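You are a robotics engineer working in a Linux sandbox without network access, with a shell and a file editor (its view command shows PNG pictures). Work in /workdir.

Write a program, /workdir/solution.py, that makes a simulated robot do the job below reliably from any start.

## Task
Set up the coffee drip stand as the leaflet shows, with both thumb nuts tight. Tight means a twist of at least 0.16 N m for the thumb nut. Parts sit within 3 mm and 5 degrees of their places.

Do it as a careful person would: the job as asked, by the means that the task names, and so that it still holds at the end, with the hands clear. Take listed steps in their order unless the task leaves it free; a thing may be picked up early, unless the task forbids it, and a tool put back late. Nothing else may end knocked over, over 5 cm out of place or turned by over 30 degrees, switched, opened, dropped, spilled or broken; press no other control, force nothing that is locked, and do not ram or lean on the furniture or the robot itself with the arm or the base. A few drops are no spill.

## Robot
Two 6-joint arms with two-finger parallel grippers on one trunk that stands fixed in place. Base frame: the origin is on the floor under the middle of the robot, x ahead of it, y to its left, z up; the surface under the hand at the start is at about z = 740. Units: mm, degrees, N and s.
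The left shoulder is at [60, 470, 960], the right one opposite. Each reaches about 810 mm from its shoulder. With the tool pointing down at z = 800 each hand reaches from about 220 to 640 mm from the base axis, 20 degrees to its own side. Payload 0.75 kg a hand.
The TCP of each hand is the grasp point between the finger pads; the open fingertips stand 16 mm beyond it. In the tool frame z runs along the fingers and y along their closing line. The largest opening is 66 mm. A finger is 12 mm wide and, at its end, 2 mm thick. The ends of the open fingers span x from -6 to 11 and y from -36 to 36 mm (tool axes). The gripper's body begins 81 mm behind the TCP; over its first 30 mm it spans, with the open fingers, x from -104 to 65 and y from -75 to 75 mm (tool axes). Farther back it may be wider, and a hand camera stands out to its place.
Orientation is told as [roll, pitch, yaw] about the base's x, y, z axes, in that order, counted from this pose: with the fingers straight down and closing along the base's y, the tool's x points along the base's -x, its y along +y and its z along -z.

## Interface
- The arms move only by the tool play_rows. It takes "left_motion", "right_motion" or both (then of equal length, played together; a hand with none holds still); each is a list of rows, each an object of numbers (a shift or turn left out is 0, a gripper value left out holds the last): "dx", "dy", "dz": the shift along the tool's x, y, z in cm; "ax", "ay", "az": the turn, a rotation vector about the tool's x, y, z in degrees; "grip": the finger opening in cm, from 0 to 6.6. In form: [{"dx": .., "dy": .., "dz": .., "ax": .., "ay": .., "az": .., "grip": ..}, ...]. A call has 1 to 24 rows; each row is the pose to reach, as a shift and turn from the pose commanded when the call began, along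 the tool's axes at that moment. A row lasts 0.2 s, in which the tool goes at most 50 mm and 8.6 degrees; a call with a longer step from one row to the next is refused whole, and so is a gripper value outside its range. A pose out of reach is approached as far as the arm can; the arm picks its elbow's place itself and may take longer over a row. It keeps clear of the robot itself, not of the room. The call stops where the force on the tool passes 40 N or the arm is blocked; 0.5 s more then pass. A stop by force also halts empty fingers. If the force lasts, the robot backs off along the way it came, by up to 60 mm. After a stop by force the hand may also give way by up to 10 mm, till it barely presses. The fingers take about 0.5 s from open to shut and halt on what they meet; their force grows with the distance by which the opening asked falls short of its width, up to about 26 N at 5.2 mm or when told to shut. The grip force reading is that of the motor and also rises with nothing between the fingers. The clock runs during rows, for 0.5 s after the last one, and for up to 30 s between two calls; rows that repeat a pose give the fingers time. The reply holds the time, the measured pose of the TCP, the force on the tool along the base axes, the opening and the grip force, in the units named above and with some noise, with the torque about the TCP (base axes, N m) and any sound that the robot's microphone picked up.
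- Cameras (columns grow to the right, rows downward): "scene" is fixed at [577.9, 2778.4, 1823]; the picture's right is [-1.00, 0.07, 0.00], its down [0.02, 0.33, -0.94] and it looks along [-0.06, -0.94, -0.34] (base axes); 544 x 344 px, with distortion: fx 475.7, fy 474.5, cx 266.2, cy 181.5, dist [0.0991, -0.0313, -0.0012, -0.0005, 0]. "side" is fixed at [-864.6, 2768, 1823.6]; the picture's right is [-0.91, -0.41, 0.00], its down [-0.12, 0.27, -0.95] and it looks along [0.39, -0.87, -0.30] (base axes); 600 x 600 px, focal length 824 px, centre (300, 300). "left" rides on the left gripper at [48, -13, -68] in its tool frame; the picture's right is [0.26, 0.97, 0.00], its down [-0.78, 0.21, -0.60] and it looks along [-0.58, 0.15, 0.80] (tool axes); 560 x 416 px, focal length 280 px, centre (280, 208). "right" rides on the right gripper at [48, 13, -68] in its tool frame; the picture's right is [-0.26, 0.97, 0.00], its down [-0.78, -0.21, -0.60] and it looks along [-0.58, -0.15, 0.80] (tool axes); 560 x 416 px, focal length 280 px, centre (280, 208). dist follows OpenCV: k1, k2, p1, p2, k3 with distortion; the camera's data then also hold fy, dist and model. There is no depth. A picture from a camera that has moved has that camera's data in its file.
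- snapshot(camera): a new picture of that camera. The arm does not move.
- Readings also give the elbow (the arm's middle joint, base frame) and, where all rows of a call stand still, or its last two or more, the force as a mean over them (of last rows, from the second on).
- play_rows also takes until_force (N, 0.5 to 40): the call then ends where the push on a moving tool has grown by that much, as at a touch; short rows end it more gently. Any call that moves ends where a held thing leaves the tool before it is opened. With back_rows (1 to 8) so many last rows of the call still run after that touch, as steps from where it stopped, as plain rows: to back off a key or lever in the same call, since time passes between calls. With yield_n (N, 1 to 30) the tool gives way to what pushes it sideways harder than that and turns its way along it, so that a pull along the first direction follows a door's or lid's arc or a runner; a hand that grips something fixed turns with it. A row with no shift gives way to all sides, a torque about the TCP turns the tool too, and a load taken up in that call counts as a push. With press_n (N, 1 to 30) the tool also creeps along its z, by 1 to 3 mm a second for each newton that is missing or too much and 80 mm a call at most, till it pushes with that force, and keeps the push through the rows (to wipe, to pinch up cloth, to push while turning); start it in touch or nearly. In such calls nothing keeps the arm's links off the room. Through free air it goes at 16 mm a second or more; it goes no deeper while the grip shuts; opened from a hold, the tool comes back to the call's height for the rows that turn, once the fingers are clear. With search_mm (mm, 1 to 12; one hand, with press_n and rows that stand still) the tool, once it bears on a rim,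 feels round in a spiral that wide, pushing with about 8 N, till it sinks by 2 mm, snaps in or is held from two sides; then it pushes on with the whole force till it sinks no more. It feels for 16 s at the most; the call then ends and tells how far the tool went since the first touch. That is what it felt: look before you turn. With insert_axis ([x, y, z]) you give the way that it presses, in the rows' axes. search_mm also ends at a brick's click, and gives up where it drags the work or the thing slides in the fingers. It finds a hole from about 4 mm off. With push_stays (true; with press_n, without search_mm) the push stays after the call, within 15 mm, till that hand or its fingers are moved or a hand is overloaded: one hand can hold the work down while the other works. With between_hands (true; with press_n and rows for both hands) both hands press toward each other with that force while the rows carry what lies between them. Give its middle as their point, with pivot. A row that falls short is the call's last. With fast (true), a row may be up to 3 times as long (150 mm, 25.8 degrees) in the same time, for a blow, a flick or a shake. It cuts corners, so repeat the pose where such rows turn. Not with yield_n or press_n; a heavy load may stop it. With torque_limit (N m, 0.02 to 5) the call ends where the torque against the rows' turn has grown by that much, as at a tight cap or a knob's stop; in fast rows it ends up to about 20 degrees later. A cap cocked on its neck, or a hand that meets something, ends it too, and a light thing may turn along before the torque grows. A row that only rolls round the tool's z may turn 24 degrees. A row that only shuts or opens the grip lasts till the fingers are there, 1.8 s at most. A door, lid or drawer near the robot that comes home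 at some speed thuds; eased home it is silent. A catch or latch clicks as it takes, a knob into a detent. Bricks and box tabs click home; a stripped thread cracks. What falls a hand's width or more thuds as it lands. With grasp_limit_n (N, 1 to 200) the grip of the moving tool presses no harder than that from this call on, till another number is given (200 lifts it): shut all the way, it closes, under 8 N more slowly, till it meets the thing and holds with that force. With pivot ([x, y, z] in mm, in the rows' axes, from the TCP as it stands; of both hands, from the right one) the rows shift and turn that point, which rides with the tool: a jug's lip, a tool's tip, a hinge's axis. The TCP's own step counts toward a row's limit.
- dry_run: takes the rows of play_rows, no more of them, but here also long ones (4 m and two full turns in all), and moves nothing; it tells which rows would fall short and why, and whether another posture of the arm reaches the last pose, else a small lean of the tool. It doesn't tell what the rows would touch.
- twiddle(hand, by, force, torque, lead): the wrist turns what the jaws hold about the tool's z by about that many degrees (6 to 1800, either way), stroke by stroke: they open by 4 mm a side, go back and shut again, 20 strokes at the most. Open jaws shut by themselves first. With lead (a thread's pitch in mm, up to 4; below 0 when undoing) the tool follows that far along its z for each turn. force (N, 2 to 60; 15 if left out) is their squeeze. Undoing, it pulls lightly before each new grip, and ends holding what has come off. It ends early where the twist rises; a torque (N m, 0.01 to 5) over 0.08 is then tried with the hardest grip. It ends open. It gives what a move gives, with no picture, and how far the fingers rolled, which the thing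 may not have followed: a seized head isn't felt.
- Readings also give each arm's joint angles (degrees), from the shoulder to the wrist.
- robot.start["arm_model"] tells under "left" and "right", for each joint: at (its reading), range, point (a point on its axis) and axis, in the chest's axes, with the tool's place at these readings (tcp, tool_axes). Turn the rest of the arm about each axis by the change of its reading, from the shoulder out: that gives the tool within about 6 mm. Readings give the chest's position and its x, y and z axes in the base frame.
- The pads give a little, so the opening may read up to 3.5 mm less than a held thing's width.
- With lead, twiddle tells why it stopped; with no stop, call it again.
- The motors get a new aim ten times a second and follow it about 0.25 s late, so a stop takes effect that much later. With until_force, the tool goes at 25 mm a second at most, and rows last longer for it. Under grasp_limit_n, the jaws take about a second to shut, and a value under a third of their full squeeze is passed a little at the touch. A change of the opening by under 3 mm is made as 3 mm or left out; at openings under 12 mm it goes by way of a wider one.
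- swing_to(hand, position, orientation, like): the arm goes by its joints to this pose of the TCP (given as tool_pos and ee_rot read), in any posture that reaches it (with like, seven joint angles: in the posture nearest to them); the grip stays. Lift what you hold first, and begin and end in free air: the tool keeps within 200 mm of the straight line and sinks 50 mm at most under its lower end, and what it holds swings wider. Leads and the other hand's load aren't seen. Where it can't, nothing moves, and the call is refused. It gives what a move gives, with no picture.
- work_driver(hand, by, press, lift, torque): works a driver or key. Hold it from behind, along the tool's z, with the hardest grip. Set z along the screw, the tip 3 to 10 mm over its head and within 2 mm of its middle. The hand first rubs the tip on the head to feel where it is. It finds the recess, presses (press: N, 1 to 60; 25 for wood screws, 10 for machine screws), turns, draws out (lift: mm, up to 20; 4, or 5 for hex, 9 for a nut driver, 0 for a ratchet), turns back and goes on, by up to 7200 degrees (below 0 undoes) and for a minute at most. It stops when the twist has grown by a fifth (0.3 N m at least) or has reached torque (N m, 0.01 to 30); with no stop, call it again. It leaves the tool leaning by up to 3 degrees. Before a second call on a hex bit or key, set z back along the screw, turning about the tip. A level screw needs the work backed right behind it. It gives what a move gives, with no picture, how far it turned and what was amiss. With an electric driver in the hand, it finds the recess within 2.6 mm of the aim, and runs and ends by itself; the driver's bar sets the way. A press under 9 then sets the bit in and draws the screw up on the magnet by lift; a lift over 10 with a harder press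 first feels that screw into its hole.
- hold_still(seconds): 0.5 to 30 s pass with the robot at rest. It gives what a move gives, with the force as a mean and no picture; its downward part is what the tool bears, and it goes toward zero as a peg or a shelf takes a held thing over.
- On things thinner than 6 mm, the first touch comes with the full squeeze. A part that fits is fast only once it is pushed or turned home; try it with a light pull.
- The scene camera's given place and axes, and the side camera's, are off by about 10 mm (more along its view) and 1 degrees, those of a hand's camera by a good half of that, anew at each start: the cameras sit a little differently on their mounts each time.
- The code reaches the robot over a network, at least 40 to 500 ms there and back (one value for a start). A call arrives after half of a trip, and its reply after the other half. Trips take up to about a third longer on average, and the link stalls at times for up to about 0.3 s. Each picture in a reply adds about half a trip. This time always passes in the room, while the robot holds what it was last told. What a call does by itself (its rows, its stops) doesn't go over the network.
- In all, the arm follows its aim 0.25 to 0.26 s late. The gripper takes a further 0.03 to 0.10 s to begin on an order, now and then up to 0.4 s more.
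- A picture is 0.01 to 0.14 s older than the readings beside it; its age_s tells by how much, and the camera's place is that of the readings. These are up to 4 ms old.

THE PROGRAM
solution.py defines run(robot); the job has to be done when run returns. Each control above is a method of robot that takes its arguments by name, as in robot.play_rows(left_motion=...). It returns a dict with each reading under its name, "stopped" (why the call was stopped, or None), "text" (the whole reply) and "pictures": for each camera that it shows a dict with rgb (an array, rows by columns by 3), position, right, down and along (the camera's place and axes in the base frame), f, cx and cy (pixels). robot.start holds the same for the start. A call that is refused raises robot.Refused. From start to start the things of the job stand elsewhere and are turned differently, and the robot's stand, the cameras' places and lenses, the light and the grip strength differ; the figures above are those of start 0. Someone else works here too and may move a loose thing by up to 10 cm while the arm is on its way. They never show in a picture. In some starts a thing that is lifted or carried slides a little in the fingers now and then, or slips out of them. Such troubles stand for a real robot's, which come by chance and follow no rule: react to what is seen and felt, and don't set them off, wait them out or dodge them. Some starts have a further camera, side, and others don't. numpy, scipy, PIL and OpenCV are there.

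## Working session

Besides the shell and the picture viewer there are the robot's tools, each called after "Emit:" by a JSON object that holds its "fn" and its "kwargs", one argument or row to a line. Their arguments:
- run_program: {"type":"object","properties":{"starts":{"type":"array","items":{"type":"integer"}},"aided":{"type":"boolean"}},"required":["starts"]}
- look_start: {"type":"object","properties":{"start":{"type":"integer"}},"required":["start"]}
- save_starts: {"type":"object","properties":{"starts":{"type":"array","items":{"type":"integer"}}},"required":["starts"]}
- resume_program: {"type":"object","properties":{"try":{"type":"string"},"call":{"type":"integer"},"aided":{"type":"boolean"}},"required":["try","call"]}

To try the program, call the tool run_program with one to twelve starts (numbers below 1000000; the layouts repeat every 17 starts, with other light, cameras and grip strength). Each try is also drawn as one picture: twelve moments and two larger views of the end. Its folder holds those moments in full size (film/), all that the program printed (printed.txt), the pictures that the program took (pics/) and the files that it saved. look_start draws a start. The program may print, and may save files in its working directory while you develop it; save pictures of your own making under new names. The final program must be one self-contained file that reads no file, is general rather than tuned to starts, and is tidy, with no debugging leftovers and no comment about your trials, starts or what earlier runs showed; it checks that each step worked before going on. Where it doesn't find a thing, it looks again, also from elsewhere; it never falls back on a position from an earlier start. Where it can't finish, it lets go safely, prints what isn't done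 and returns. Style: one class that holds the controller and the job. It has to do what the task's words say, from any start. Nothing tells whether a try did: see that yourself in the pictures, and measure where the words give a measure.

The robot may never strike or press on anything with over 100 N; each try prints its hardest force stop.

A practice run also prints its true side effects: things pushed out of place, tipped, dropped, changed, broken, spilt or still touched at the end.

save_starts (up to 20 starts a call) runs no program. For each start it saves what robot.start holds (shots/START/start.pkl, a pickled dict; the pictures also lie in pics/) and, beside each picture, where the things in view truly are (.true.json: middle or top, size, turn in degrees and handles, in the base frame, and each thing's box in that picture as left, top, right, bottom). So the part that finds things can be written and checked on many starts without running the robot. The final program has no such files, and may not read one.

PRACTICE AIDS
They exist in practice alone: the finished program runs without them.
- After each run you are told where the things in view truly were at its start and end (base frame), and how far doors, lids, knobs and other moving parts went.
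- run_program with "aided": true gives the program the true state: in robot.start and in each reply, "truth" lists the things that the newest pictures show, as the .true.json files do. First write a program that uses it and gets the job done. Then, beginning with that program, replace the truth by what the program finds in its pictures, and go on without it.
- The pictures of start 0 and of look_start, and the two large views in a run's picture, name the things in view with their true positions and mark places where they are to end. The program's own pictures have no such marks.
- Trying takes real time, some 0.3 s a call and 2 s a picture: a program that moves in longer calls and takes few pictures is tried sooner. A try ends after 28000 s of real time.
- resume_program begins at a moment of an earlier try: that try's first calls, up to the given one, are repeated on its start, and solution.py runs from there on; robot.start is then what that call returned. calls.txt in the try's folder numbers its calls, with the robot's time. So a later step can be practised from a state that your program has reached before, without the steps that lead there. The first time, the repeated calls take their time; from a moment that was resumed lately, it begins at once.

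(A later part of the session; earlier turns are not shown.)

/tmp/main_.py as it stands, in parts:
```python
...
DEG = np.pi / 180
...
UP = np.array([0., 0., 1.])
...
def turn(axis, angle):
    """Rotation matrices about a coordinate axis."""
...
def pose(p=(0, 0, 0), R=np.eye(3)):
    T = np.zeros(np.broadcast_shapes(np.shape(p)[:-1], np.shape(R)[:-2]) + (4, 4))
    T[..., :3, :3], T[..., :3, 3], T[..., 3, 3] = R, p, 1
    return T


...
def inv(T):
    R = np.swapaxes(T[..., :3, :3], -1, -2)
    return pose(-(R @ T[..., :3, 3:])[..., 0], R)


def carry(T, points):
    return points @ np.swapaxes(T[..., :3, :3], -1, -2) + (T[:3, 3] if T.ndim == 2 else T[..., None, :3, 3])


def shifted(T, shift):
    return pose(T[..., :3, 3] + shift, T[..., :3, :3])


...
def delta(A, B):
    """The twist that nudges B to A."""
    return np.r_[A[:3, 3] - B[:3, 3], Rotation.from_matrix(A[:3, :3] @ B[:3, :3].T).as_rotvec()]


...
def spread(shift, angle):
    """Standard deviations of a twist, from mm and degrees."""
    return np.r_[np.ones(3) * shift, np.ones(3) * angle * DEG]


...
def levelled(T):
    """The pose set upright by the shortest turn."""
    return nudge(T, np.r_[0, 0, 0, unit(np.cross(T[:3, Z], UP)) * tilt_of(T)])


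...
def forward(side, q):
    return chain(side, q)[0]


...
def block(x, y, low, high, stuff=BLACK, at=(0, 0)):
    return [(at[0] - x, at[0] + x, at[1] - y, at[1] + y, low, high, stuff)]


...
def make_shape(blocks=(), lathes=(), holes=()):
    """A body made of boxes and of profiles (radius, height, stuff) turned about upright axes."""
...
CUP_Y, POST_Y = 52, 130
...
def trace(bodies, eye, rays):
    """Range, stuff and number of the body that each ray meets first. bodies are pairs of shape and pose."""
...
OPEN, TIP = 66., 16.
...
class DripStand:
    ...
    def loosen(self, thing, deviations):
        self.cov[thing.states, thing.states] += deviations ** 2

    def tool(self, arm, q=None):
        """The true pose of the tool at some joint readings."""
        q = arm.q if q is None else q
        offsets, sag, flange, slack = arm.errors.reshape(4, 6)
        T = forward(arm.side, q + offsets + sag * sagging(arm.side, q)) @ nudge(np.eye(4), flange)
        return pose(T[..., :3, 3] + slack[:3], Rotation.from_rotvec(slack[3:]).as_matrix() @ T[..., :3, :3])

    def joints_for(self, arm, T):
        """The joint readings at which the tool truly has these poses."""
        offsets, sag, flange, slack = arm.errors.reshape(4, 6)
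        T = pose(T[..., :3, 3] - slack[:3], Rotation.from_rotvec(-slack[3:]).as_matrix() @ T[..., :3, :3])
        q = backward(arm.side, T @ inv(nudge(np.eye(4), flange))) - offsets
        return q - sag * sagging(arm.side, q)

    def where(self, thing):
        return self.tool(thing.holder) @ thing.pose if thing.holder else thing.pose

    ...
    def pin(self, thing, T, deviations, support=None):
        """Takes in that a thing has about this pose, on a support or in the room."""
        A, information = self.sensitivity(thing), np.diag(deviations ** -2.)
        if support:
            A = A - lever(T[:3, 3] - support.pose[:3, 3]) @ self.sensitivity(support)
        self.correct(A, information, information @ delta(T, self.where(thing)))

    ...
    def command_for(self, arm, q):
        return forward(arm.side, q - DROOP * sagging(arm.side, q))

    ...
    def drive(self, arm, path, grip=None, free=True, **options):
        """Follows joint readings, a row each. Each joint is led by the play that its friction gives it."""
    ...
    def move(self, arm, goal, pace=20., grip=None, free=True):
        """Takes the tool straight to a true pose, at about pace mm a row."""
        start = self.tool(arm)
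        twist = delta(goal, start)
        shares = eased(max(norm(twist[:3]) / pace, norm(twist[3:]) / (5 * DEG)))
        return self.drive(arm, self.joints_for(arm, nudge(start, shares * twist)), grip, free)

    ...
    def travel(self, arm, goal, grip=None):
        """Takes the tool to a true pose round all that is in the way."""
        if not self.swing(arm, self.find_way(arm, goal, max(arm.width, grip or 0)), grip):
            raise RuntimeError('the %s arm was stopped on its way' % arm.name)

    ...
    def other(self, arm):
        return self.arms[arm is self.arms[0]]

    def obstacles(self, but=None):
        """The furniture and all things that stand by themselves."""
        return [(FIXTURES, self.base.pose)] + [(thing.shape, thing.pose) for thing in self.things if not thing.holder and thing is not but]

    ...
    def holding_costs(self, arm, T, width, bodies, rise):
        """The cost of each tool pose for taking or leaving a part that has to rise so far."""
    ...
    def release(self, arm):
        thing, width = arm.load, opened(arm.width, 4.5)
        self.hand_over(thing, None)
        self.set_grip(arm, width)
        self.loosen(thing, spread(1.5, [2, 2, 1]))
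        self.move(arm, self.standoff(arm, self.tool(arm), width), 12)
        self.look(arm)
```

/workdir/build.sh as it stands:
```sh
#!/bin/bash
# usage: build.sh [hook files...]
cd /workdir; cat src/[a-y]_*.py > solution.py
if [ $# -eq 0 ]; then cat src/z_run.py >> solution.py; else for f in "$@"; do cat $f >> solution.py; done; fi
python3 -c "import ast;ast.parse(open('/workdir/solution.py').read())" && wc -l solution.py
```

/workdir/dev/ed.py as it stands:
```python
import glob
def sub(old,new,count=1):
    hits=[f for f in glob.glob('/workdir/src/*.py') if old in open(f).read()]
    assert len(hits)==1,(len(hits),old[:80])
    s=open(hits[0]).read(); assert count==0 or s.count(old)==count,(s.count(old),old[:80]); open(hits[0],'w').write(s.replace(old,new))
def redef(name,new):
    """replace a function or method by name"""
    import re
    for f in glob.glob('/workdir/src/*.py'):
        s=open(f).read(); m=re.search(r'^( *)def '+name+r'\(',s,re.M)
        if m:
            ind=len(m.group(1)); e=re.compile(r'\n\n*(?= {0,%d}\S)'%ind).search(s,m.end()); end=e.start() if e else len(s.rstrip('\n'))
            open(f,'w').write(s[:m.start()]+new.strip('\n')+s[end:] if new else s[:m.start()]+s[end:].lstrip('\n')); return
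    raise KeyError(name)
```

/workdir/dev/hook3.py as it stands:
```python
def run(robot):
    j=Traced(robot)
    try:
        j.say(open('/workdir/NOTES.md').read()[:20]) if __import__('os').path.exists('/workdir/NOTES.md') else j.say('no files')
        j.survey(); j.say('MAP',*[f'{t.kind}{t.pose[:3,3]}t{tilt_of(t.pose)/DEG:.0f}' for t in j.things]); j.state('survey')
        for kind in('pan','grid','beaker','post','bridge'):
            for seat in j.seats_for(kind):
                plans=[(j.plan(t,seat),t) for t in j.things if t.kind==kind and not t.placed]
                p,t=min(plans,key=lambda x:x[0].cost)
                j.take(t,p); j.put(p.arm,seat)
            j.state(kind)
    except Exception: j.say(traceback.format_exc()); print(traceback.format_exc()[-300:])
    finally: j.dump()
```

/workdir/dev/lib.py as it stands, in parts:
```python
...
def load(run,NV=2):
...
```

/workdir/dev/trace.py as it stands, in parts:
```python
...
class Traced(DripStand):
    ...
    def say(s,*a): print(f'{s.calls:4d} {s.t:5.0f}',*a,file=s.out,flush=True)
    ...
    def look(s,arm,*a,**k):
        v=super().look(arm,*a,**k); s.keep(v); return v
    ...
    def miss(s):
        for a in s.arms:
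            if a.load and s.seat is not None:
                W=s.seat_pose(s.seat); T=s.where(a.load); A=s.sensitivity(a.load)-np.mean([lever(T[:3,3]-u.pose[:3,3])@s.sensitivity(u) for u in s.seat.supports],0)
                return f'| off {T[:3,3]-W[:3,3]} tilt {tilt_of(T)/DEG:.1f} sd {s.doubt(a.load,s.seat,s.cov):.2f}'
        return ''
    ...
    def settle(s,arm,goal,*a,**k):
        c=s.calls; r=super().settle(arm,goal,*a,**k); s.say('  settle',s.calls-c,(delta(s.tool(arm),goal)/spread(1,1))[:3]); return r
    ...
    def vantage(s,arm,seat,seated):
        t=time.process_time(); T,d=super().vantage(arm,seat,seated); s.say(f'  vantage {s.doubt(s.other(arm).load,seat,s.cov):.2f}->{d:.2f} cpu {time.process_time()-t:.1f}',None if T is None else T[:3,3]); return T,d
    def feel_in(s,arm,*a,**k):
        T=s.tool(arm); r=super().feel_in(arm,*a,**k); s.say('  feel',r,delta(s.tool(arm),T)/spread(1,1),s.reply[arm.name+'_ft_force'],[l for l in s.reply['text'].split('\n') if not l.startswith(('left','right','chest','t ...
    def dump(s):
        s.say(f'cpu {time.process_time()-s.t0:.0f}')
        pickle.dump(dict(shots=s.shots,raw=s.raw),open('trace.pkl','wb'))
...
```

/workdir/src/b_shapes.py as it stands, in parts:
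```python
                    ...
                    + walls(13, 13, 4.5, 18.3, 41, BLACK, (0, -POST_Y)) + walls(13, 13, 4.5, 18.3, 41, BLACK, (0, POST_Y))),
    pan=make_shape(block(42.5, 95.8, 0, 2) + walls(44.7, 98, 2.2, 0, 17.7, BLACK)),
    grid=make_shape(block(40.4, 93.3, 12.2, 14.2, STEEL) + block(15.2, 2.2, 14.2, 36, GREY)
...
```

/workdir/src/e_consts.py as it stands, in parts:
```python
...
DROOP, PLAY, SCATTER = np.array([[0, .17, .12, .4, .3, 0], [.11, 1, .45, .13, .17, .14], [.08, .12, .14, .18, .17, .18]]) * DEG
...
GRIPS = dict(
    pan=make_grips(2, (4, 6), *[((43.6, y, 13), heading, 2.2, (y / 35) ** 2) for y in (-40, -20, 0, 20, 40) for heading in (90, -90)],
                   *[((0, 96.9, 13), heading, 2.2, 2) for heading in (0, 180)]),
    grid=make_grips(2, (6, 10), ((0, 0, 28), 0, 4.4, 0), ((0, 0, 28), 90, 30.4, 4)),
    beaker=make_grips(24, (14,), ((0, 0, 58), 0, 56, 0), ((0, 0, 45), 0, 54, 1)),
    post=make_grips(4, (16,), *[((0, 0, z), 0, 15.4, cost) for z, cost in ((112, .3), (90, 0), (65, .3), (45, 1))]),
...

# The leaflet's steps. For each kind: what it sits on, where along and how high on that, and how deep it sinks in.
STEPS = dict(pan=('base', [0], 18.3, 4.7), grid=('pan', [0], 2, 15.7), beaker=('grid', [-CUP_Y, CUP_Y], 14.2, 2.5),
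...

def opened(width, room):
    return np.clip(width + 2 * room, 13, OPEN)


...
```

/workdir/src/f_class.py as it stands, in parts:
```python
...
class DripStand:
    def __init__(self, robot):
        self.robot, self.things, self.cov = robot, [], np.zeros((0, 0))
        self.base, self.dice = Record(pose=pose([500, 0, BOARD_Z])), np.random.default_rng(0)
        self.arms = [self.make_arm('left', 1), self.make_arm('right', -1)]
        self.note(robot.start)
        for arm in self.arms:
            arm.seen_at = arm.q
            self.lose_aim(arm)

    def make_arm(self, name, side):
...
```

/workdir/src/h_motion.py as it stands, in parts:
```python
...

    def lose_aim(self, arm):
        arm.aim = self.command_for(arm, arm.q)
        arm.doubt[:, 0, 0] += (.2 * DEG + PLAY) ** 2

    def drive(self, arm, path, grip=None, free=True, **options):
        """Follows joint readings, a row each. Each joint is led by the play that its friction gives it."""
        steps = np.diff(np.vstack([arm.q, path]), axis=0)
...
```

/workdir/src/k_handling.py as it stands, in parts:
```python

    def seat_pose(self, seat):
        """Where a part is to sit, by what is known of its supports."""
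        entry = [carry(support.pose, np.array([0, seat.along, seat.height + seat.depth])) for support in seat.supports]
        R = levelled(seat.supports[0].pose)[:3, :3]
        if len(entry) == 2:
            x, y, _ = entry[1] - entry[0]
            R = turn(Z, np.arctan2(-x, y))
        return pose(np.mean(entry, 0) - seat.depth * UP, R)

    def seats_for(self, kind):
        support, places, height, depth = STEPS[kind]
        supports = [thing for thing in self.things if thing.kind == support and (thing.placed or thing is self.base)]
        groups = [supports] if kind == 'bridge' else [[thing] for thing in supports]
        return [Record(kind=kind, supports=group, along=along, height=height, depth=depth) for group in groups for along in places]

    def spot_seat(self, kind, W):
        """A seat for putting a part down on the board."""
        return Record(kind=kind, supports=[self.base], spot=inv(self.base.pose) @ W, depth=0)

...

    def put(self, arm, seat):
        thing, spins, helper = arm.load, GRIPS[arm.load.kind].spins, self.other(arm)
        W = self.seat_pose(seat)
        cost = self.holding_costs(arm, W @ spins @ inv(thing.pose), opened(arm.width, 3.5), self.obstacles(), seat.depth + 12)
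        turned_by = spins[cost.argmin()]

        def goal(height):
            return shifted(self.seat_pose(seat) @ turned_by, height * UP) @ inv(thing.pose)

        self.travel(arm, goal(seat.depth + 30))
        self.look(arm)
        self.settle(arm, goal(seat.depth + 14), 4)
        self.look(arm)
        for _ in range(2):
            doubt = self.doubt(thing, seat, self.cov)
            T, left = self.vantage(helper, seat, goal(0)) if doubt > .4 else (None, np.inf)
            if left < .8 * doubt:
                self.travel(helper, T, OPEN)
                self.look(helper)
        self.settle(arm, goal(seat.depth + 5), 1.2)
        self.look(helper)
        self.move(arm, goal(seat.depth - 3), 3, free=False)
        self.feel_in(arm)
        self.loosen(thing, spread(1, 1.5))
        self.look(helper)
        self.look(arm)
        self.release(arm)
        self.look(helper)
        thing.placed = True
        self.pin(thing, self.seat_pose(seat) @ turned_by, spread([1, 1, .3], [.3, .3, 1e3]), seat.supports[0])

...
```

View /workdir/start0/pics/000_scene.png

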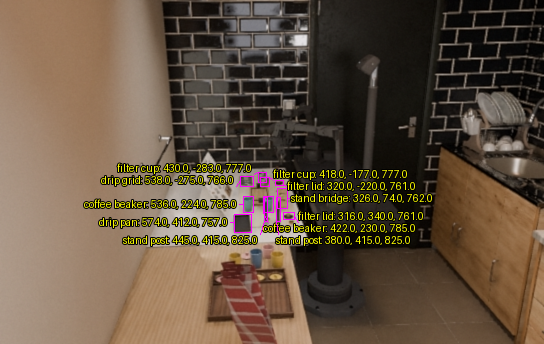

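```bash
cd /workdir; cat dev/lib.py; ls runs; ls v; ls shots | head -30; cat runs/012*/log.txt | cut -c1-220 | head -150
```

```text
import pickle,time,glob,sys,json,os
for f in sorted(glob.glob('/workdir/src/[a-y]_*.py')): SRC=globals().get('SRC','')+open(f).read()
open('/tmp/main_.py','w').write(SRC); exec(compile(SRC,'/tmp/main_.py','exec'))
from PIL import Image
np.set_printoptions(precision=2,suppress=True,linewidth=200)
def sheet(ims,cols,name='a',scale=1):
    H,W=ims[0].shape[:2]; rows=(len(ims)+cols-1)//cols; S=np.zeros((H*rows,W*cols,3),np.uint8)
    for k,im in enumerate(ims): S[k//cols*H:k//cols*H+H,k%cols*W:k%cols*W+W]=im
    Image.fromarray(cv2.resize(S,None,fx=scale,fy=scale,interpolation=cv2.INTER_AREA) if scale!=1 else S).save(f'/workdir/v/{name}.png')
def shown(image): return np.uint8(255*np.clip(image/1.1,0,1)**.7)
KIND={'drip pan':'pan','drip grid':'grid','stand bridge':'bridge','coffee brush':'brush','coffee beaker':'beaker','filter cup':'cup','press disc':'disc','filter lid':'lid','stand post':'post','thumb nut':'nut'}
BASES={**{s:(510,-35) for s in range(17)},0:(460,15),3:(460,15),1:(560,15),12:(560,15),16:(560,15),2:(560,-35),4:(510,-85),6:(610,-35),11:(510,-135)}
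def layout(s):
    T={}
    for f in glob.glob(f'/workdir/shots/{s%17}/pics/000_*.true.json'):
        L=json.load(open(f)); L=L.get('things',L) if isinstance(L,dict) else L
        for t in L:
            if t['name'] in KIND: T[(KIND[t['name']],tuple(t['centre']))]=t
    return [dict(t,kind=k) for (k,c),t in sorted(T.items())]
def nominal(side): return pose([47.4,-12.3*side,-67.8],Rotation.from_euler('ZXZ',[-90-14.83*side,36.64,180],True).as_matrix())
LENS=Record(focal=279.8,centre=np.array([279.5,207.5]))
def load(run,NV=2):
    L=pickle.load(open(f'/workdir/runs/{run}/log.pkl','rb'))
    class R: start=L[0][2]
    j=DripStand(R); views=[]
    for n,kw,rep in L[1:]:
        if n=='snapshot':
            R.snapshot=lambda camera:rep; v=j.snap(j.arms[kw['camera']=='right']); v.truth=rep.get('truth'); views.append(v)
        elif 'left_tool_pos' in rep: j.note(rep)
    for a in j.arms:
        V=[v for v in views if v.arm is a][:NV]
        a.mount,q=fit_mount(V,a.mount); a.mq=q
    return j,views
def overlay(j,v,fits=None,k=1,camera=None):
    im=cv2.resize(shown(v.image),None,fx=k,fy=k,interpolation=cv2.INTER_CUBIC); B=j.bodies(); C=v.camera if camera is None else camera
    for i,t in enumerate(j.things):
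        e=visible_edges(v,C,B,i)
        if len(e.points)<6: continue
        u=project(v.lens,C,carry(B[i][1],e.points))[0]; off,w,_=measure_edges(v,C,B[i][1],e,1.5)
        for a,o,ww in zip(u,off,w): cv2.circle(im,tuple(int(x) for x in((a+.5)*k-.5)*8),4*k//2+2,(0,255,0) if ww>0 and abs(o)<1 else (255,0,255),-1,cv2.LINE_AA,3)
    return im
def true_pose(t):
    h=SHAPES[t['kind']].high[2]/2; return pose([*t['centre'][:2],t['centre'][2]-h],turn(Z,(t['yaw']+90)*DEG))
def crop(j,v,point,half=45,k=4,raw=False):
    u=project(v.lens,v.camera,np.array([point],float))[0][0].round().astype(int)
    im=cv2.resize(shown(v.image),None,fx=k,fy=k,interpolation=cv2.INTER_CUBIC) if raw else overlay(j,v,k=k)
    im=np.pad(im,((half*k,)*2,(half*k,)*2,(0,0))); u=np.clip(u,0,[559,415])*k
    return im[u[1]:u[1]+2*half*k,u[0]:u[0]+2*half*k]
def truth_map(s,run=None):
    j,V=load(run or f'008_start{s}')
    j.add_thing('base',pose([*BASES[s%17],748]),spread([1,1,.1],[.02,.02,.1]))
    for t in layout(s):
        if not t['tilt']:
            T=true_pose(t); T[2,3]=756 if t['kind']=='bridge' else 748
            j.add_thing(t['kind'],T,spread([.3,.3,.05],[.05,.05,.3]))
            if t['kind'] in('post','brush'): j.add_thing(dict(post='holder',brush='stand')[t['kind']],T,spread([.3,.3,.05],[.05,.05,.3]))
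    for v in V+V: j.absorb(v)
    return j,V
002_start4
003_start3
004_start15
004_start2
004_start3
005_start7
006_start2
006_start3
007_start6
008_start17
008_start21
008_start22
008_start23
008_start28
008_start29
008_start31
008_start33
009_start37
010_start37
011_start37
012_start37
a.png
b.png
0
1
10
11
12
13
14
15
16
2
3
4
5
6
7
8
9
   0     0 # Notes (deadline 09
  46    76 MAP base[465.7  17.5 747.9]t0 bridge[323.3  16.5 755.8]t0 pan[536.1 308.2 748. ]t0 grid[ 545.2 -272.5  748.1]t0 lid[ 295.  -269.7  747.9]t0 lid[301.6 423.9 747.9]t0 beaker[425.7 322.7 747.9]t0 beaker[426.1 232
  46    76 STATE survey
  46    76 TAKE pan left cost 0.7 at [536.1 308.2 748. ] grip [43.6  0.5 12.8] lean 23 heading 90
  49    91   look l pan:0.91/139 beaker:0.64/44 
  50    93   settle 1 [ 0.3  0.5 -0.3]
  52    94   look l pan:0.91/127 beaker:0.77/16 
  54    97   settle 2 [-0.1 -0.  -0.3]
  55    98   grip 0 -> 2.4 f33.1 moved [-0.1  0.1 -0. ]
  58   101   look l *pan:0.94/83 | hand pan [ 0.   0.5 -0.1 -1.5 -0.1 -0.5] 
  58   101 PUT pan left [465.4  17.7 766.2]
  61   106   look l base:0.53/116 *pan:0.87/83 | hand pan [-0.1  0.6  0.  -1.6 -0.  -0.5] | off [-0.8  1.2 33.7] tilt 0.4 sd 1.03
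  62   108   settle 1 [-0.4 -0.1  1.8]
  64   109   look l base:0.61/114 *pan:0.87/82 | hand pan [-0.1  0.6  0.1 -1.6  0.  -0.5] | off [ 0.3 -0.2 21.3] tilt 0.2 sd 1.00
  64   109   vantage 1.00->0.37 cpu 0.6 [372.9  -8.  894.4]
  67   116   look r base:0.60/200 *pan:0.82/145 | hand pan [ 0.4  0.5 -0.1 -1.2  0.3 -0.3] | off [ 0.6 -0.7 22.2] tilt 0.5 sd 0.36
  69   119   settle 2 [ 0.3  0.8 -1. ]
  71   120   look r base:0.69/205 *pan:0.53/143 | hand pan [ 0.4  0.5 -0.2 -1.1  0.3 -0.3] | off [0.2 0.6 8.9] tilt 0.3 sd 0.30
  73   133   STOP stopped in row 5 (left hand): it sank and bears again, or is held from two sides; the commanded pose is now the measured one t: 133.2 left_tool_pos: [502.0, 19.4, 783.3] left_ee_rot: [-2.6, 22.2, 86.8] 
  73   133   feel None [-0.8 -0.4 -1.6 -1.5 -0.3  0.1] [0.5, 0.9, 4.8] ['the left tool went since the first touch: [-1.4, 0.1, -1.3]', 'stopped in row 5 (left hand): it sank and bears again, or is held from two sides; th
  75   134   look r base:0.65/160 *pan:0.67/113 | hand pan [ 0.6  0.3 -0.  -0.1 -1.4 -0.1] | off [-0.5 -1.3 -1.3] tilt 1.3 sd 0.64
  77   136   look l base:0.35/90 *pan:0.35/113 | hand pan [ 0.6  0.3 -0.  -0.1 -1.4 -0.1] | off [-0.6 -1.3 -1.4] tilt 1.3 sd 0.85
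  78   137   grip 13 -> 12.0 f0.2 moved [-3.6 -0.8  0.5]
  81   140   look l base:0.56/186 pan:0.45/106 
  83   141   look r base:0.68/177 pan:0.80/88 
  83   141   end off [-1.1 -0.4  0. ] tilt 0.2
  83   141 STATE pan
  83   141 TAKE grid right cost 0.6 at [ 545.3 -272.1  748.1] grip [ 2.   0.  24.5] lean 23 heading 0
  87   152   look r grid:0.77/886 
  88   154   settle 1 [ 1.3 -2.3  0.2]
  90   155   look r grid:0.81/686 
  93   159   settle 3 [ 0.  -0.6  0.2]
  94   160   grip 0 -> 5.2 f32.9 moved [0.2 0.1 0.3]
  97   162   look r *grid:0.79/630 | hand grid [-0.7 -0.7 -0.1  0.1 -0.2  0.2] 
  97   162 PUT grid right [464.8  17.3 768.3]
 100   168   look r base:0.34/14 *grid:0.76/632 | hand grid [-0.7 -0.7 -0.1  0.1 -0.3  0.2] | off [ 0.8 -0.  45.7] tilt 0.1 sd 1.10
 101   170   settle 1 [-0.8  0.4  2.3]
 103   171   look r base:0.48/16 *grid:0.76/633 | hand grid [-0.8 -0.7 -0.1  0.1 -0.3  0.1] | off [-1.6  0.7 31.5] tilt 0.2 sd 0.83
 103   171   vantage 0.83->0.50 cpu 1.1 [284.1  29.2 913.3]
 107   180   look l *grid:0.67/455 | hand grid [-0.8 -0.7 -0.1  0.1 -0.2  0.1] | off [-0.8  1.4 33.1] tilt 0.3 sd 0.51
 107   180   vantage 0.51->0.42 cpu 1.0 [487.  200.5 931.3]
 111   186   settle 4 [ 0.1 -0.5  0.2]
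 113   187   look l *grid:0.71/473 | hand grid [-0.8 -0.7 -0.1  0.1 -0.2  0.1] | off [ 0.3 -0.6 20.9] tilt 0.2 sd 0.46
 115   205   STOP stopped in row 5 (right hand): it sank and bears again, or is held from two sides; the commanded pose is now the measured one t: 205.3 left_tool_pos: [280.3, 24.5, 914.2] left_ee_rot: [2.7, -52.2, -8.5]
 115   205   feel None [ 2.4  1.7 -6.8  0.9 -0.8  0.7] [4.3, 9.1, 7.5] ['the right tool went since the first touch: [0.2, -2.0, -3.3]', 'stopped in row 5 (right hand): it sank and bears again, or is held from two sides; 
 117   206   look l *grid:0.77/494 | hand grid [-0.7 -0.9 -0.2  0.8  0.9  0.1] | off [2.8 1.5 2.1] tilt 0.3 sd 0.56
 119   208   look r base:0.66/36 pan:0.88/30 *grid:0.78/626 | hand grid [-0.6 -0.9 -0.4  0.9  0.7  0.2] | off [2.5 1.2 2.2] tilt 0.1 sd 0.52
 120   209   grip 14 -> 14.4 f0.2 moved [ 0.   0.5 -1. ]
 123   212   look r base:0.48/148 pan:0.80/87 grid:0.76/879 
 125   213   look l  
 125   213   end off [2.2 0.9 1.5] tilt 0.1
 125   213 STATE grid
 125   213 TAKE beaker left cost 0.3 at [426.2 232.6 747.8] grip [ 3.5  0.  50.8] lean 23 heading -90
 130   229   look l beaker:0.66/206 nut:0.76/24 
 131   231   settle 1 [-0.9  0.5 -2. ]
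 133   232   look l beaker:0.76/175 
 134   234   settle 1 [ 0.3 -0.   1.6]
 135   236   grip 0 -> 54.4 f33.0 moved [-0.  -0.1  0.1]
 138   238   look l *beaker:0.55/128 | hand beaker [-0.  -0.  -0.6  0.1 -0.3 -0. ] 
 138   238 PUT beaker left [467.5 -33.6 784.1]
 141   245   look l base:0.85/53 pan:0.72/39 grid:0.66/95 *beaker:0.46/126 | hand beaker [ 0.3 -0.3 -0.8  0.3 -0.1 -0. ] | off [-2.5 -0.8 32.8] tilt 0.3 sd 0.47
 142   247   settle 1 [-0.7  1.  -5.7]
 144   248   look l base:0.56/59 pan:0.66/40 grid:0.67/131 *beaker:0.45/126 | hand beaker [ 0.4 -0.3 -0.8  0.3 -0.1 -0. ] | off [-1.2  1.6 10.8] tilt 0.6 sd 0.41
 144   248   vantage 0.41->0.28 cpu 1.1 [ 483.  -135.4  906.5]
 148   256   look r *beaker:0.52/120 | hand beaker [ 0.4 -0.3 -0.8  0.3 -0.  -0. ] | off [-1.2  1.  11.9] tilt 0.5 sd 0.30
 151   260   settle 3 [-0.5 -0.6  0.7]
 153   261   look r *beaker:0.53/120 | hand beaker [ 0.4 -0.3 -0.8  0.4 -0.  -0. ] | off [-0.6 -0.8  8.2] tilt 0.2 sd 0.26
 155   281   feel None [ 5.7 -5.1 -0.9 -2.3 -0.8 -0.1] [2.5, -6.6, 12.3] ['the left tool went since the first touch: [4.0, -2.8, -0.7]'] | off [ 7.3 -7.5 -1.1] tilt 2.5 sd 0.27
 157   282   look r *beaker:0.25/99 | hand beaker [ 0.4 -0.3 -0.8  0.4 -0.  -0. ] | off [ 7.1 -7.7 -1.1] tilt 2.6 sd 1.13
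 159   284   look l base:0.81/51 pan:0.77/42 grid:0.58/126 *beaker:0.34/113 | hand beaker [ 0.4 -0.3 -0.8  0.4 -0.  -0. ] | off [ 6.7 -7.3 -1. ] tilt 2.6 sd 1.15
 160   285   grip 63 -> 62.8 f0.3 moved [ 1.4  3.9 -7.2]
 163   289   look l base:0.65/88 pan:0.69/54 grid:0.55/260 beaker:0.28/175 
 165   290   look r beaker:0.44/144 
 165   290   end off [ 1.8 -0.4  0.9] tilt 1.8
 165   290 TAKE beaker left cost 0.0 at [425.6 323.1 748.1] grip [ 1.1  1.1 50.1] lean 8 heading -45
 170   303   look l beaker:0.59/192 post:0.72/23 holder:0.70/20 
 173   308   STOP stopped in row 5 (left hand): the force on the tool passed its limit at 43 N (the readings are from after the stop); the commanded pose is now the measured one t: 307.9 left_tool_pos: [426.9, 315.5, 839
 173   308 Traceback (most recent call last):
  File "solution.py", line 1413, in run
    j.take(t,p); j.put(p.arm,seat)
    ~~~~~~^^^^^
  File "solution.py", line 1383, in take
    T=s.where(thing)@plan.grip; s.say('TAKE',thing.kind,plan.arm.name,f'cost {plan.cost:.1f} at',s.where(thing)[:3,3],'grip',(plan.grip@[0,0,10,1])[:3],f'lean {180-tilt_of(T)/DEG:.0f} heading {np.arctan2(-T[0,1],T[1,1])/
                                                                                                                                                                                                                            
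  File "solution.py", line 1290, in take
    self.settle(arm, backed(self.where(thing) @ plan.grip, way), 3 if way else 1)
    ~~~~~~~~~~~^^^^^^^^^^^^^^^^^^^^^^^^^^^^^^^^^^^^^^^^^^^^^^^^^^^^^^^^^^^^^^^^^^
  File "solution.py", line 1379, in settle
    c=s.calls; r=super().settle(arm,goal,*a,**k); s.say('  settle',s.calls-c,(delta(s.tool(arm),goal)/spread(1,1))[:3]); return r
                 ~~~~~~~~~~~~~~^^^^^^^^^^^^^^^^^
  File "solution.py", line 1005, in settle
    raise RuntimeError('the %s arm was stopped' % arm.name)
RuntimeError: the left arm was stopped

 173   308 cpu 24
```

```bash
cd /workdir; cat > /tmp/e1.py <<'EOF'
exec(open('/workdir/dev/ed.py').read())
sub("pan=make_shape(block(42.5, 95.8, 0, 2)","pan=make_shape(block(42.5, 95.8, 0, 3.5)")
sub("""            arm.seen_at = arm.q
            self.lose_aim(arm)
""","""            arm.seen_at, arm.aim = arm.q, self.command_for(arm, arm.q)
            arm.doubt[:, 0, 0] += (.2 * DEG + PLAY) ** 2
""")
redef('lose_aim','''
    def lose_aim(self, arm):
        """After a stop the robot takes the pose that it has come to as the commanded one."""
        arm.aim = forward(arm.side, arm.q)
        arm.doubt[:, 0, 0] += (.2 * DEG + PLAY) ** 2
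''')
s=open('src/e_consts.py').read()
i=s.index("# The leaflet's steps."); j=s.index("def opened(")
s=s[:i]+'''# The leaflet's steps. For each kind: what it sits on, where along and how high on that, how deep it sinks in,
# the room that it has there on each side, and from how high it may be let down.
STEPS = dict(pan=('base', [0], 18.3, 4.7, 1.4, 0), grid=('pan', [0], 3.5, 14.2, 1.3, 0),
             beaker=('grid', [-CUP_Y, CUP_Y], 14.2, 2.5, 3, 0), post=('base', [-POST_Y, POST_Y], 18.3, 22.7, .7, 0),
             bridge=('post', [0], 130, 24, .8, 0), nut=('post', [0], 142, 12, .8, 0),
             cup=('bridge', [-CUP_Y, CUP_Y], -.6, 12.6, 1.2, 0), disc=('cup', [0], 17, 41, 2, 20),
             lid=('cup', [0], 52, 6, 2, 0), brush=('bridge', [0], -19, 31, 1, 10))


'''+s[j:]
open('src/e_consts.py','w').write(s.replace("\n\n\n\n\n# ----","\n\n\n# ----"))
redef('seat_pose','''
    def seat_pose(self, seat):
        """Where a part is to sit, by what is known of its supports."""
        entry = [carry(support.pose, seat.place + seat.depth * UP) for support in seat.supports]
        R = levelled(seat.supports[0].pose)[:3, :3] @ turn(Z, seat.yaw)
        if len(entry) == 2:
            x, y, _ = entry[1] - entry[0]
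            R = turn(Z, np.arctan2(-x, y))
        return pose(np.mean(entry, 0) - seat.depth * UP, R)
''')
redef('seats_for','''
    def seats_for(self, kind):
        support, places, height, depth, room, drop = STEPS[kind]
        supports = [thing for thing in self.things if thing.kind == support and (thing.placed or thing is self.base)]
        groups = [supports] if kind == 'bridge' else [[thing] for thing in supports]
        return [Record(kind=kind, supports=group, place=np.array([0, along, height]), yaw=0, depth=depth, room=room, drop=drop, final=True)
                for group in groups for along in places]
''')
redef('spot_seat','''
    def spot(self, kind, x, y, yaw):
        """A seat on the board, where a part can be put down and gripped anew."""
        return Record(kind=kind, supports=[self.base], place=np.array([x, y, 0]), yaw=yaw, depth=0, room=10, drop=0, final=False)
''')
redef('put','''
    def put(self, arm, seat):
        thing, spins, helper = arm.load, GRIPS[arm.load.kind].spins, self.other(arm)
        W = self.seat_pose(seat)
        cost = self.holding_costs(arm, W @ spins @ inv(thing.pose), opened(arm.width, 3.5), self.obstacles(), seat.depth + 12)
        turned_by = spins[cost.argmin()]

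        def goal(height):
            return shifted(self.seat_pose(seat) @ turned_by, height * UP) @ inv(thing.pose)

        self.travel(arm, goal(seat.depth + 28))
        self.settle(arm, goal(seat.depth + 14), 4)
        self.look(arm)
        for _ in range(2):
            doubt = self.doubt(thing, seat, self.cov)
            T, left = self.vantage(helper, seat, goal(0)) if doubt > max(.35, seat.room / 4) else (None, np.inf)
            if left < .8 * doubt:
                self.travel(helper, T, OPEN)
                self.look(helper)
        self.settle(arm, goal(seat.depth + 5), max(.8, seat.room / 2))
        self.work_in(arm, seat, goal)
        self.loosen(thing, spread(1, 1.5))
        self.look(helper)
        self.release(arm)
        self.look(helper)
        thing.placed = True
        self.pin(thing, self.seat_pose(seat) @ turned_by, spread([1, 1, 1], [.3, .3, 1e3]), seat.supports[0])
''')
redef('feel_in','''
    def off_seat(self, thing, seat):
        return self.where(thing)[:3, 3] - self.seat_pose(seat)[:3, 3]

    def rub(self, arm, goal, radius):
        """Presses toward a tool pose, going once round it in a level circle on the way."""
        if radius:
            angles = np.linspace(0, 3 * np.pi, 19)
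            circle = radius * np.minimum(1, np.minimum(angles, angles[::-1]) / 1.5)[:, None] * turn(Z, angles)[:, :, X]
            self.drive(arm, self.joints_for(arm, shifted(goal, np.r_[circle + UP, [0 * UP]])), free=False)
        else:
            self.move(arm, goal, 4, free=False)

    def work_in(self, arm, seat, goal):
        """Lowers the load into its seat. Where it is held up, it is rubbed round in growing circles."""
        radius, aside, height = 0, np.zeros(3), self.off_seat(arm.load, seat)[Z]
        while radius < 6:
            self.rub(arm, shifted(goal(max(min(height, seat.depth) - 7, -3)), aside), radius)
            before, off = min(height, seat.depth), self.off_seat(arm.load, seat)
            height = off[Z]
            if height < 1:
                return True
            if height < seat.depth - 2.5:
                aside = off * [1, 1, 0]
            radius = 0 if height < before - 2.5 else radius + 1.5
        return False
''')
EOF
python3 /tmp/e1.py
python3 - <<'EOF'
s=open('/workdir/dev/trace.py').read()
i=s.index("    def feel_in("); j=s.index("    def dump(")
s=s[:i]+'''    def rub(s,arm,goal,radius,*a,**k):
        r=super().rub(arm,goal,radius,*a,**k); s.say(f'  rub {radius}',(delta(s.tool(arm),goal)/spread(1,1)),'F',s.reply[arm.name+'_ft_force'],s.miss(),s.sound()); return r
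    def sound(s): return [l for l in s.reply['text'].split('\\n') if not l.startswith(('left','right','chest','t:'))] or ''
'''+s[j:]
open('/workdir/dev/trace.py','w').write(s)
EOF
./build.sh dev/trace.py dev/hook3.py
```

```text
1437 solution.py
```

Emit:
{"fn": "run_program", "kwargs": {
  "starts": [37]
}}

```text
start 37: the program ran to its end; ended at 478 s after 286 calls; force stops 0; side effects: none; picture: runs/013_start37/film.png
truly, at the start (base frame, mm): drip pan middle [532.0, 305.0, 757.0], turned -90.0 degrees; drip grid middle [538.0, -275.0, 766.0], turned -90.0 degrees; stand bridge middle [318.0, 15.0, 762.0], turned -90.0 degrees; coffee brush middle [320.0, -360.0, 787.0], turned -90.0 degrees; coffee beaker middle [422.0, 230.0, 785.0], turned -90.0 degrees; filter cup middle [430.0, -195.0, 777.0], turned -90.0 degrees; press disc middle [340.0, -190.0, 767.0], turned -90.0 degrees; filter lid middle [288.0, -271.0, 761.0], turned -55.0 degrees; stand post middle [380.0, 415.0, 825.0], turned -90.0 degrees; coffee beaker middle [422.0, 320.0, 785.0], turned -90.0 degrees; filter cup middle [430.0, -283.0, 777.0], turned -90.0 degrees; press disc middle [383.0, -404.0, 767.0], turned -161.0 degrees; filter lid middle [299.0, 422.0, 761.0], turned -107.0 degrees; stand post middle [445.0, 415.0, 825.0], turned -90.0 degrees; thumb nut middle [282.0, 283.0, 755.0], turned 145.0 degrees; thumb nut middle [305.0, 226.0, 755.0], turned 39.0 degrees
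truly, at the end (base frame, mm): drip pan middle [462.0, 15.0, 775.0], turned -90.0 degrees; drip grid middle [465.0, 15.0, 789.0], turned -90.0 degrees; stand bridge middle [460.0, 16.0, 902.0], turned -90.0 degrees; coffee brush middle [320.0, -360.0, 787.0], turned -90.0 degrees; coffee beaker middle [465.0, -36.0, 823.0], turned -62.0 degrees; filter cup middle [430.0, -195.0, 777.0], turned -90.0 degrees; press disc middle [340.0, -190.0, 767.0], turned -90.0 degrees; filter lid middle [288.0, -271.0, 761.0], turned -55.0 degrees; stand post middle [462.0, 145.0, 843.0], turned 0.0 degrees; coffee beaker middle [465.0, 66.0, 823.0], turned -151.0 degrees; filter cup middle [430.0, -283.0, 777.0], turned -90.0 degrees; press disc middle [383.0, -404.0, 767.0], turned -161.0 degrees; filter lid middle [299.0, 422.0, 761.0], turned -107.0 degrees; stand post middle [461.0, -115.0, 843.0], turned 90.0 degrees; thumb nut middle [282.0, 283.0, 755.0], turned 145.0 degrees; thumb nut middle [305.0, 226.0, 755.0], turned 39.0 degrees
```

```bash
cd /workdir; grep -v -e '  settle' runs/013*/log.txt | sed -e 's/| hand [a-z]* \[[^]]*\]//' | cut -c1-200 | head -170
```

```text
   0     0 # Notes (deadline 09
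  46    75 MAP base[466.   18.  747.9]t0 bridge[323.7  16.7 755.8]t0 pan[536.3 308.7 748. ]t0 grid[ 545.9 -272.2  748. ]t0 lid[ 295.6 -269.5  747.9]t0 lid[301.6 423.9 747.9]t0 beaker[425.8 322.9 747.9
  46    75 STATE survey
  46    75 TAKE pan left cost 0.7 at [536.3 308.7 748. ] grip [43.6  0.5 12.8] lean 23 heading 90
  49    90   look l pan:0.91/140 beaker:0.64/43 
  52    94   look l pan:0.88/126 beaker:0.76/15 
  54    96   grip 0 -> 2.4 f33.0 moved [-0.1 -0.2  0.1]
  57    99   look l *pan:0.93/79  
  57    99 PUT pan left [465.7  18.2 766.3]
  61   106   look l base:0.79/84 *pan:0.81/81  | off [-1.9  0.8 17. ] tilt 0.5 sd 1.03
  61   106   vantage 1.03->0.41 cpu 0.6 [378.8 -11.7 904.8]
  64   112   look r base:0.59/214 *pan:0.61/140  | off [-1.   0.  19.2] tilt 0.2 sd 0.40
  64   112   vantage 0.40->0.33 cpu 0.5 [446.9 -77.  942.3]
  67   118   rub 0 [-1.3 -0.2  1.9  0.   0.5  0. ] F [-5.3, 5.5, 2.3] | off [-1.5 -0.2 -0.1] tilt 0.5 sd 0.40 
  69   119   look r base:0.56/181 *pan:0.76/87  | off [-1.2 -0.3  0.1] tilt 0.3 sd 0.68
  70   120   grip 13 -> 12.8 f0.0 moved [-3.5 -4.5  1.1]
  73   123   look l base:0.60/212 pan:0.71/70 
  75   124   look r base:0.40/227 pan:0.34/162 
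  75   124   end off [ 2.1 -1.6  2.5] tilt 0.3
  75   124 STATE pan
  75   124 TAKE grid right cost 0.7 at [ 546.1 -271.9  748.1] grip [ 2.   0.  24.5] lean 22 heading 0
  79   134   look r grid:0.76/903 
  82   138   look r grid:0.81/679 
  84   140   grip 0 -> 5.2 f33.4 moved [0.6 0.3 0.3]
  87   143   look r *grid:0.79/630  
  87   143 PUT grid right [468.1  16.5 772.3]
  91   150   look r base:0.27/18 pan:0.15/15 *grid:0.75/634  | off [ 0.6 -0.6 30.8] tilt 0.3 sd 1.15
  91   150   vantage 1.15->0.57 cpu 1.3 [468.6 136.3 986.1]
  94   158   look l *grid:0.77/606  | off [ 0.   1.3 31.4] tilt 0.4 sd 0.68
  94   158   vantage 0.68->0.44 cpu 1.2 [329.7 116.5 916.4]
  98   169   look l *grid:0.70/564  | off [-0.3  1.8 31.7] tilt 0.5 sd 0.61
 103   176   rub 0 [ 0.   0.3 -0.7 -0.2  0.1 -0.1] F [-7.4, -10.9, -1.3] | off [-0.   0.2  6.5] tilt 0.2 sd 0.61 
 104   178   rub 0 [ 1.2  1.   4.3  0.1 -0.3 -0. ] F [-9.0, -12.4, -1.9] | off [1.3 1.3 3.8] tilt 0.4 sd 0.61 
 105   179   rub 0 [ 0.8  0.9  3.5  0.1 -0.2 -0.1] F [-9.0, -13.1, -1.2] | off [2.2 2.3 0.5] tilt 0.2 sd 0.61 
 107   180   look l *grid:0.77/514  | off [2.7 2.5 0.6] tilt 0.3 sd 0.74
 108   182   grip 14 -> 14.4 f0.1 moved [0.  0.2 0.1]
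 111   185   look r base:0.46/150 pan:0.27/99 grid:0.76/895 
 113   186   look l  
 113   186   end off [ 2.1  2.5 -0.6] tilt 1.9
 113   186 STATE grid
 113   186 TAKE beaker left cost 0.3 at [425.5 232.9 747.6] grip [ 3.5  0.  50.8] lean 23 heading -90
 118   202   look l beaker:0.66/201 nut:0.80/23 
 121   205   look l beaker:0.73/166 
 123   208   grip 0 -> 54.0 f32.9 moved [-0.1 -0.1  0.1]
 126   211   look l *beaker:0.77/129  
 126   211 PUT beaker left [470.1 -33.1 785.4]
 130   220   look l base:0.52/44 pan:0.55/34 grid:0.65/134 *beaker:0.54/128  | off [-1.3  0.1 14.5] tilt 0.2 sd 0.40
 133   224   rub 0 [-0.1 -0.6  4.4 -0.2 -0.2  0. ] F [-8.2, 8.7, -1.3] | off [ 0.2 -0.8  1.4] tilt 0.3 sd 0.40 
 134   229   rub 1.5 [ 0.8 -0.5  2.5 -0.3 -0.1 -0.2] F [5.4, -6.8, 5.4] | off [ 1.  -0.8 -0.5] tilt 0.4 sd 0.40 
 136   230   look r   | off [ 1.2 -1.4 -0.3] tilt 0.6 sd 1.17
 137   232   grip 63 -> 63.2 f0.1 moved [ 0.8  0.7 -0.2]
 140   235   look l base:0.71/99 pan:0.67/42 grid:0.66/160 beaker:0.48/202 
 142   236   look r  
 142   236   end off [-0.4  0.3 -0.6] tilt 1.0
 142   236 TAKE beaker left cost 0.0 at [425.  323.  747.8] grip [ 1.1  1.1 50.1] lean 8 heading -45
 145   242   look l beaker:0.67/176 post:0.83/29 holder:0.89/17 
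 148   246   look l beaker:0.72/165 holder:0.90/22 
 150   249   grip 0 -> 54.0 f33.0 moved [ 0.2 -0.1  0.1]
 153   251   look l *beaker:0.27/115 holder:0.90/23  
 153   251 PUT beaker left [470.   70.6 785.6]
 158   261   look l base:0.57/83 bridge:0.75/83 pan:0.50/23 grid:0.63/168 *beaker:0.59/107 beaker:0.60/129  | off [-1.2  0.8 13.1] tilt 0.9 sd 0.48
 161   266   rub 0 [ 1.  -0.9  2.7 -0.2 -0.2 -0. ] F [2.6, -1.8, 3.8] | off [ 1.3 -1.1 -0.3] tilt 0.3 sd 0.48 
 163   267   look r   | off [ 1.1 -1.1 -0.1] tilt 0.3 sd 1.20
 164   268   grip 63 -> 63.2 f0.2 moved [ 0.1 -0.2 -0. ]
 167   271   look l base:0.68/184 pan:0.55/22 grid:0.66/232 beaker:0.65/173 beaker:0.67/168 
 169   272   look r  
 169   272   end off [ 0.4  0.1 -0.7] tilt 1.2
 169   272 STATE beaker
 169   272 TAKE post left cost 3.2 at [447.6 418.2 747.9] grip [ -8.2   0.  106.3] lean 53 heading 91
 174   286   look l post:0.67/70 post:0.68/65 
 177   289   look l post:0.83/71 post:0.81/57 
 181   294   grip 0 -> 15.2 f32.8 moved [-0.  -0.   0.1]
 184   297   look l *post:0.81/44 post:0.52/59  
 184   297 PUT post left [ 466.9 -112.3  766.2]
 190   314   look l *post:0.57/41  | off [-0.7 -0.7 38.4] tilt 0.1 sd 1.05
 190   314   vantage 1.05->0.58 cpu 1.0 [343.5 -90.2 901.4]
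 193   322   look r beaker:0.55/106 *post:0.86/72 disc:0.35/24  | off [-0.7 -0.6 39.2] tilt 0.2 sd 0.54
 193   322   vantage 0.54->0.36 cpu 1.0 [ 470.4 -201.9  879.4]
 197   335   look r *post:0.74/62 cup:0.90/42  | off [-0.5 -0.8 40.4] tilt 0.2 sd 0.33
 200   340   rub 0 [ 0.8 -1.3  6.4 -0.4 -0.4  0. ] F [-8.9, 10.0, -1.5] | off [ 1.7 -2.1 22.1] tilt 0.6 sd 0.34 
 201   345   rub 1.5 [ 0.3  0.4 -5.   0.2  0.   0.1] F [3.5, -3.9, -2.7] | off [ 0.2  0.8 10. ] tilt 0.2 sd 0.34 
 202   347   rub 0 [-0.2 -0.2 -2.1 -0.1 -0.2  0.1] F [2.8, -4.1, -2.3] | off [0.4 0.5 0.9] tilt 0.2 sd 0.34 
 204   348   look r *post:0.69/36 cup:0.88/40  | off [0.2 0.4 1. ] tilt 0.2 sd 0.94
 205   349   grip 24 -> 24.0 f0.2 moved [-0.3 -0.1 -0.2]
 208   352   look l post:0.72/42 
 210   354   look r post:0.75/56 cup:0.90/39 
 210   354   end off [0.  0.2 0.4] tilt 0.0
 210   354 TAKE post left cost 0.1 at [382.6 418.2 747.9] grip [ 0.5  0.  80. ] lean 0 heading -90
 215   368   look l post:0.62/57 holder:0.27/33 
 218   372   look l lid:0.89/96 post:0.72/70 holder:0.42/46 holder:0.35/36 
 221   376   grip 0 -> 15.2 f32.9 moved [ 0.  0. -0.]
 224   379   look l lid:0.90/93 *post:0.53/35 holder:0.38/46 holder:0.10/34  
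 224   379 PUT post left [466.  147.5 766.2]
 229   388   look l grid:0.74/165 beaker:0.37/76 *post:0.42/31  | off [-1.7 -1.3 36.1] tilt 0.3 sd 0.72
 229   388   vantage 0.72->0.53 cpu 0.6 [435.3  24.1 929.6]
 232   395   look r base:0.59/42 grid:0.56/51 beaker:0.63/168 beaker:0.49/15 *post:0.78/38  | off [-0.6 -2.1 37. ] tilt 0.3 sd 0.48
 232   395   vantage 0.48->0.37 cpu 0.6 [361.3 132.6 858.6]
 236   406   look r pan:0.64/33 grid:0.62/312 beaker:0.52/77 *post:0.91/85  | off [-0.4 -1.9 37.9] tilt 0.5 sd 0.36
 240   411   rub 0 [ 0.3 -0.1  0.5  0.1  0.1 -0.1] F [-4.8, 4.7, -2.7] | off [ 0.1  0.1 16.2] tilt 0.2 sd 0.36 
 241   413   rub 0 [-0.3 -0.   0.   0.1 -0.1 -0. ] F [-2.6, 3.4, -2.6] | off [-0.   0.2  9.2] tilt 0.2 sd 0.36 
 242   414   rub 0 [ 0.1  0.   1.3  0.  -0.1  0.1] F [-4.5, 3.5, -3.0] | off [0.2 0.3 3.5] tilt 0.1 sd 0.36 
 243   416   rub 0 [ 0.5 -0.5  3.1 -0.   0.1  0.2] F [-6.5, 4.7, -2.4] | off [ 0.6 -0.2  0.1] tilt 0.1 sd 0.36 
 245   417   look r pan:0.60/33 grid:0.64/310 beaker:0.56/78 *post:0.89/68  | off [ 0.6 -0.2 -0.1] tilt 0.3 sd 0.83
 246   418   grip 24 -> 24.0 f0.1 moved [ 0.2 -0.1  0.1]
 249   422   look l beaker:0.65/131 post:0.63/44 
 251   423   look r pan:0.63/33 grid:0.63/309 beaker:0.55/78 post:0.82/124 
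 251   423   end off [ 0.1 -0.2 -0.9] tilt 0.1
 251   423 STATE post
 251   423 TAKE bridge left cost 0.4 at [323.3  17.  755.6] grip [-0.  -2.4  2.6] lean 22 heading -90
 257   439   look l base:0.33/80 bridge:0.71/252 grid:0.63/45 
 260   442   look l base:0.60/58 bridge:0.84/182 
 262   446   grip 0 -> 57.6 f32.7 moved [-0.   0.1  0. ]
 265   448   look l base:0.55/42 *bridge:0.72/164  
 265   448 PUT bridge left [466.3  17.3 895.9]
 269   455   look l *bridge:0.77/165 pan:0.67/14 grid:0.74/157 beaker:0.20/29  | off [-0.5  0.9 33.3] tilt 0.5 sd 0.87
 269   455   vantage 0.87->0.60 cpu 0.7 [ 328.   -45.4 1062.2]
 272   462   look r *bridge:0.69/244  | off [-0.2  0.9 34.9] tilt 0.4 sd 0.60
 272   462   vantage 0.60->0.54 cpu 0.7 [ 328.5  -46.8 1071.8]
 274   466   rub 0 [-0.1  0.3  2.8 -0.  -0.2 -0.1] F [3.6, -2.7, -0.6] | off [-0.   0.3 19.8] tilt 0.2 sd 0.60 
 275   467   rub 0 [ 0.1  0.5  2.2 -0.  -0.2  0. ] F [2.3, -3.1, -0.3] | off [ 0.1  0.7 15. ] tilt 0.2 sd 0.60 
 276   468   rub 0 [-0.5  0.7  1.1  0.1 -0.2  0.1] F [-3.7, 3.5, -4.2] | off [-0.3  1.4  9.1] tilt 0.2 sd 0.60 
 277   470   rub 0 [-1.   0.4  1.5 -0.   0.  -0.1] F [-2.8, 2.3, -3.1] | off [-1.3  1.8  3.6] tilt 0.0 sd 0.60 
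 278   471   rub 0 [ 0.5 -0.2  3.4 -0.2 -0.2 -0. ] F [6.4, -6.6, 1.3] | off [-0.8  1.5  0.4] tilt 0.3 sd 0.60 
 280   472   look r *bridge:0.66/207  | off [-0.7  1.4  0.3] tilt 0.4 sd 0.88
 281   473   grip 66 -> 66.0 f0.0 moved [-0.  0. -0.]
 284   476   look l bridge:0.81/247 grid:0.83/42 beaker:0.17/24 
 286   478   look r  
 286   478   end off [-0.6  1.   0.4] tilt 0.1
 286   478 STATE bridge
 286   478 cpu 36
```

```bash
cd /workdir; for d in runs/008* runs/013*; do echo $d $(stat -c '%y' $d/printed.txt | cut -c12-19) $(ls $d/pics/*.png | wc -l) $(stat -c '%y' $d/pics/*.png | sort | sed -n '1p;$p' | cut -c12-19); done; ls runs/013*; head -20 runs/013*/calls.txt; python3 dev/show.py 013 69 73 75 107 111 140
```

```text
runs/008_start17 11:17:08 18 00:00:00 00:00:00
runs/008_start21 11:17:07 18 00:00:00 00:00:00
runs/008_start22 11:16:30 18 00:00:00 00:00:00
runs/008_start23 11:17:16 18 00:00:00 00:00:00
runs/008_start28 11:16:25 18 00:00:00 00:00:00
runs/008_start29 11:17:12 18 00:00:00 00:00:00
runs/008_start31 11:16:29 18 00:00:00 00:00:00
runs/008_start33 11:16:27 18 00:00:00 00:00:00
runs/013_start37 12:30:46 75 00:00:00 00:00:00
beaker.pkl
bridge.pkl
calls.txt
film
film.png
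grid.pkl
log.txt
pan.pkl
pics
post.pkl
printed.txt
solution.py
survey.pkl
trace.pkl
1 2.2 s play_rows
2 6.3 s play_rows
3 10.5 s play_rows
4 11.6 s hold_still
5 11.7 s snapshot
6 14.0 s play_rows
7 15.1 s hold_still
8 15.2 s snapshot
9 20.3 s play_rows
10 21.4 s hold_still
11 21.5 s snapshot
12 24.8 s play_rows
13 25.9 s hold_still
14 26.0 s snapshot
15 29.5 s play_rows
16 30.6 s hold_still
17 30.7 s snapshot
18 33.0 s play_rows
19 34.1 s hold_still
20 34.1 s snapshot
```

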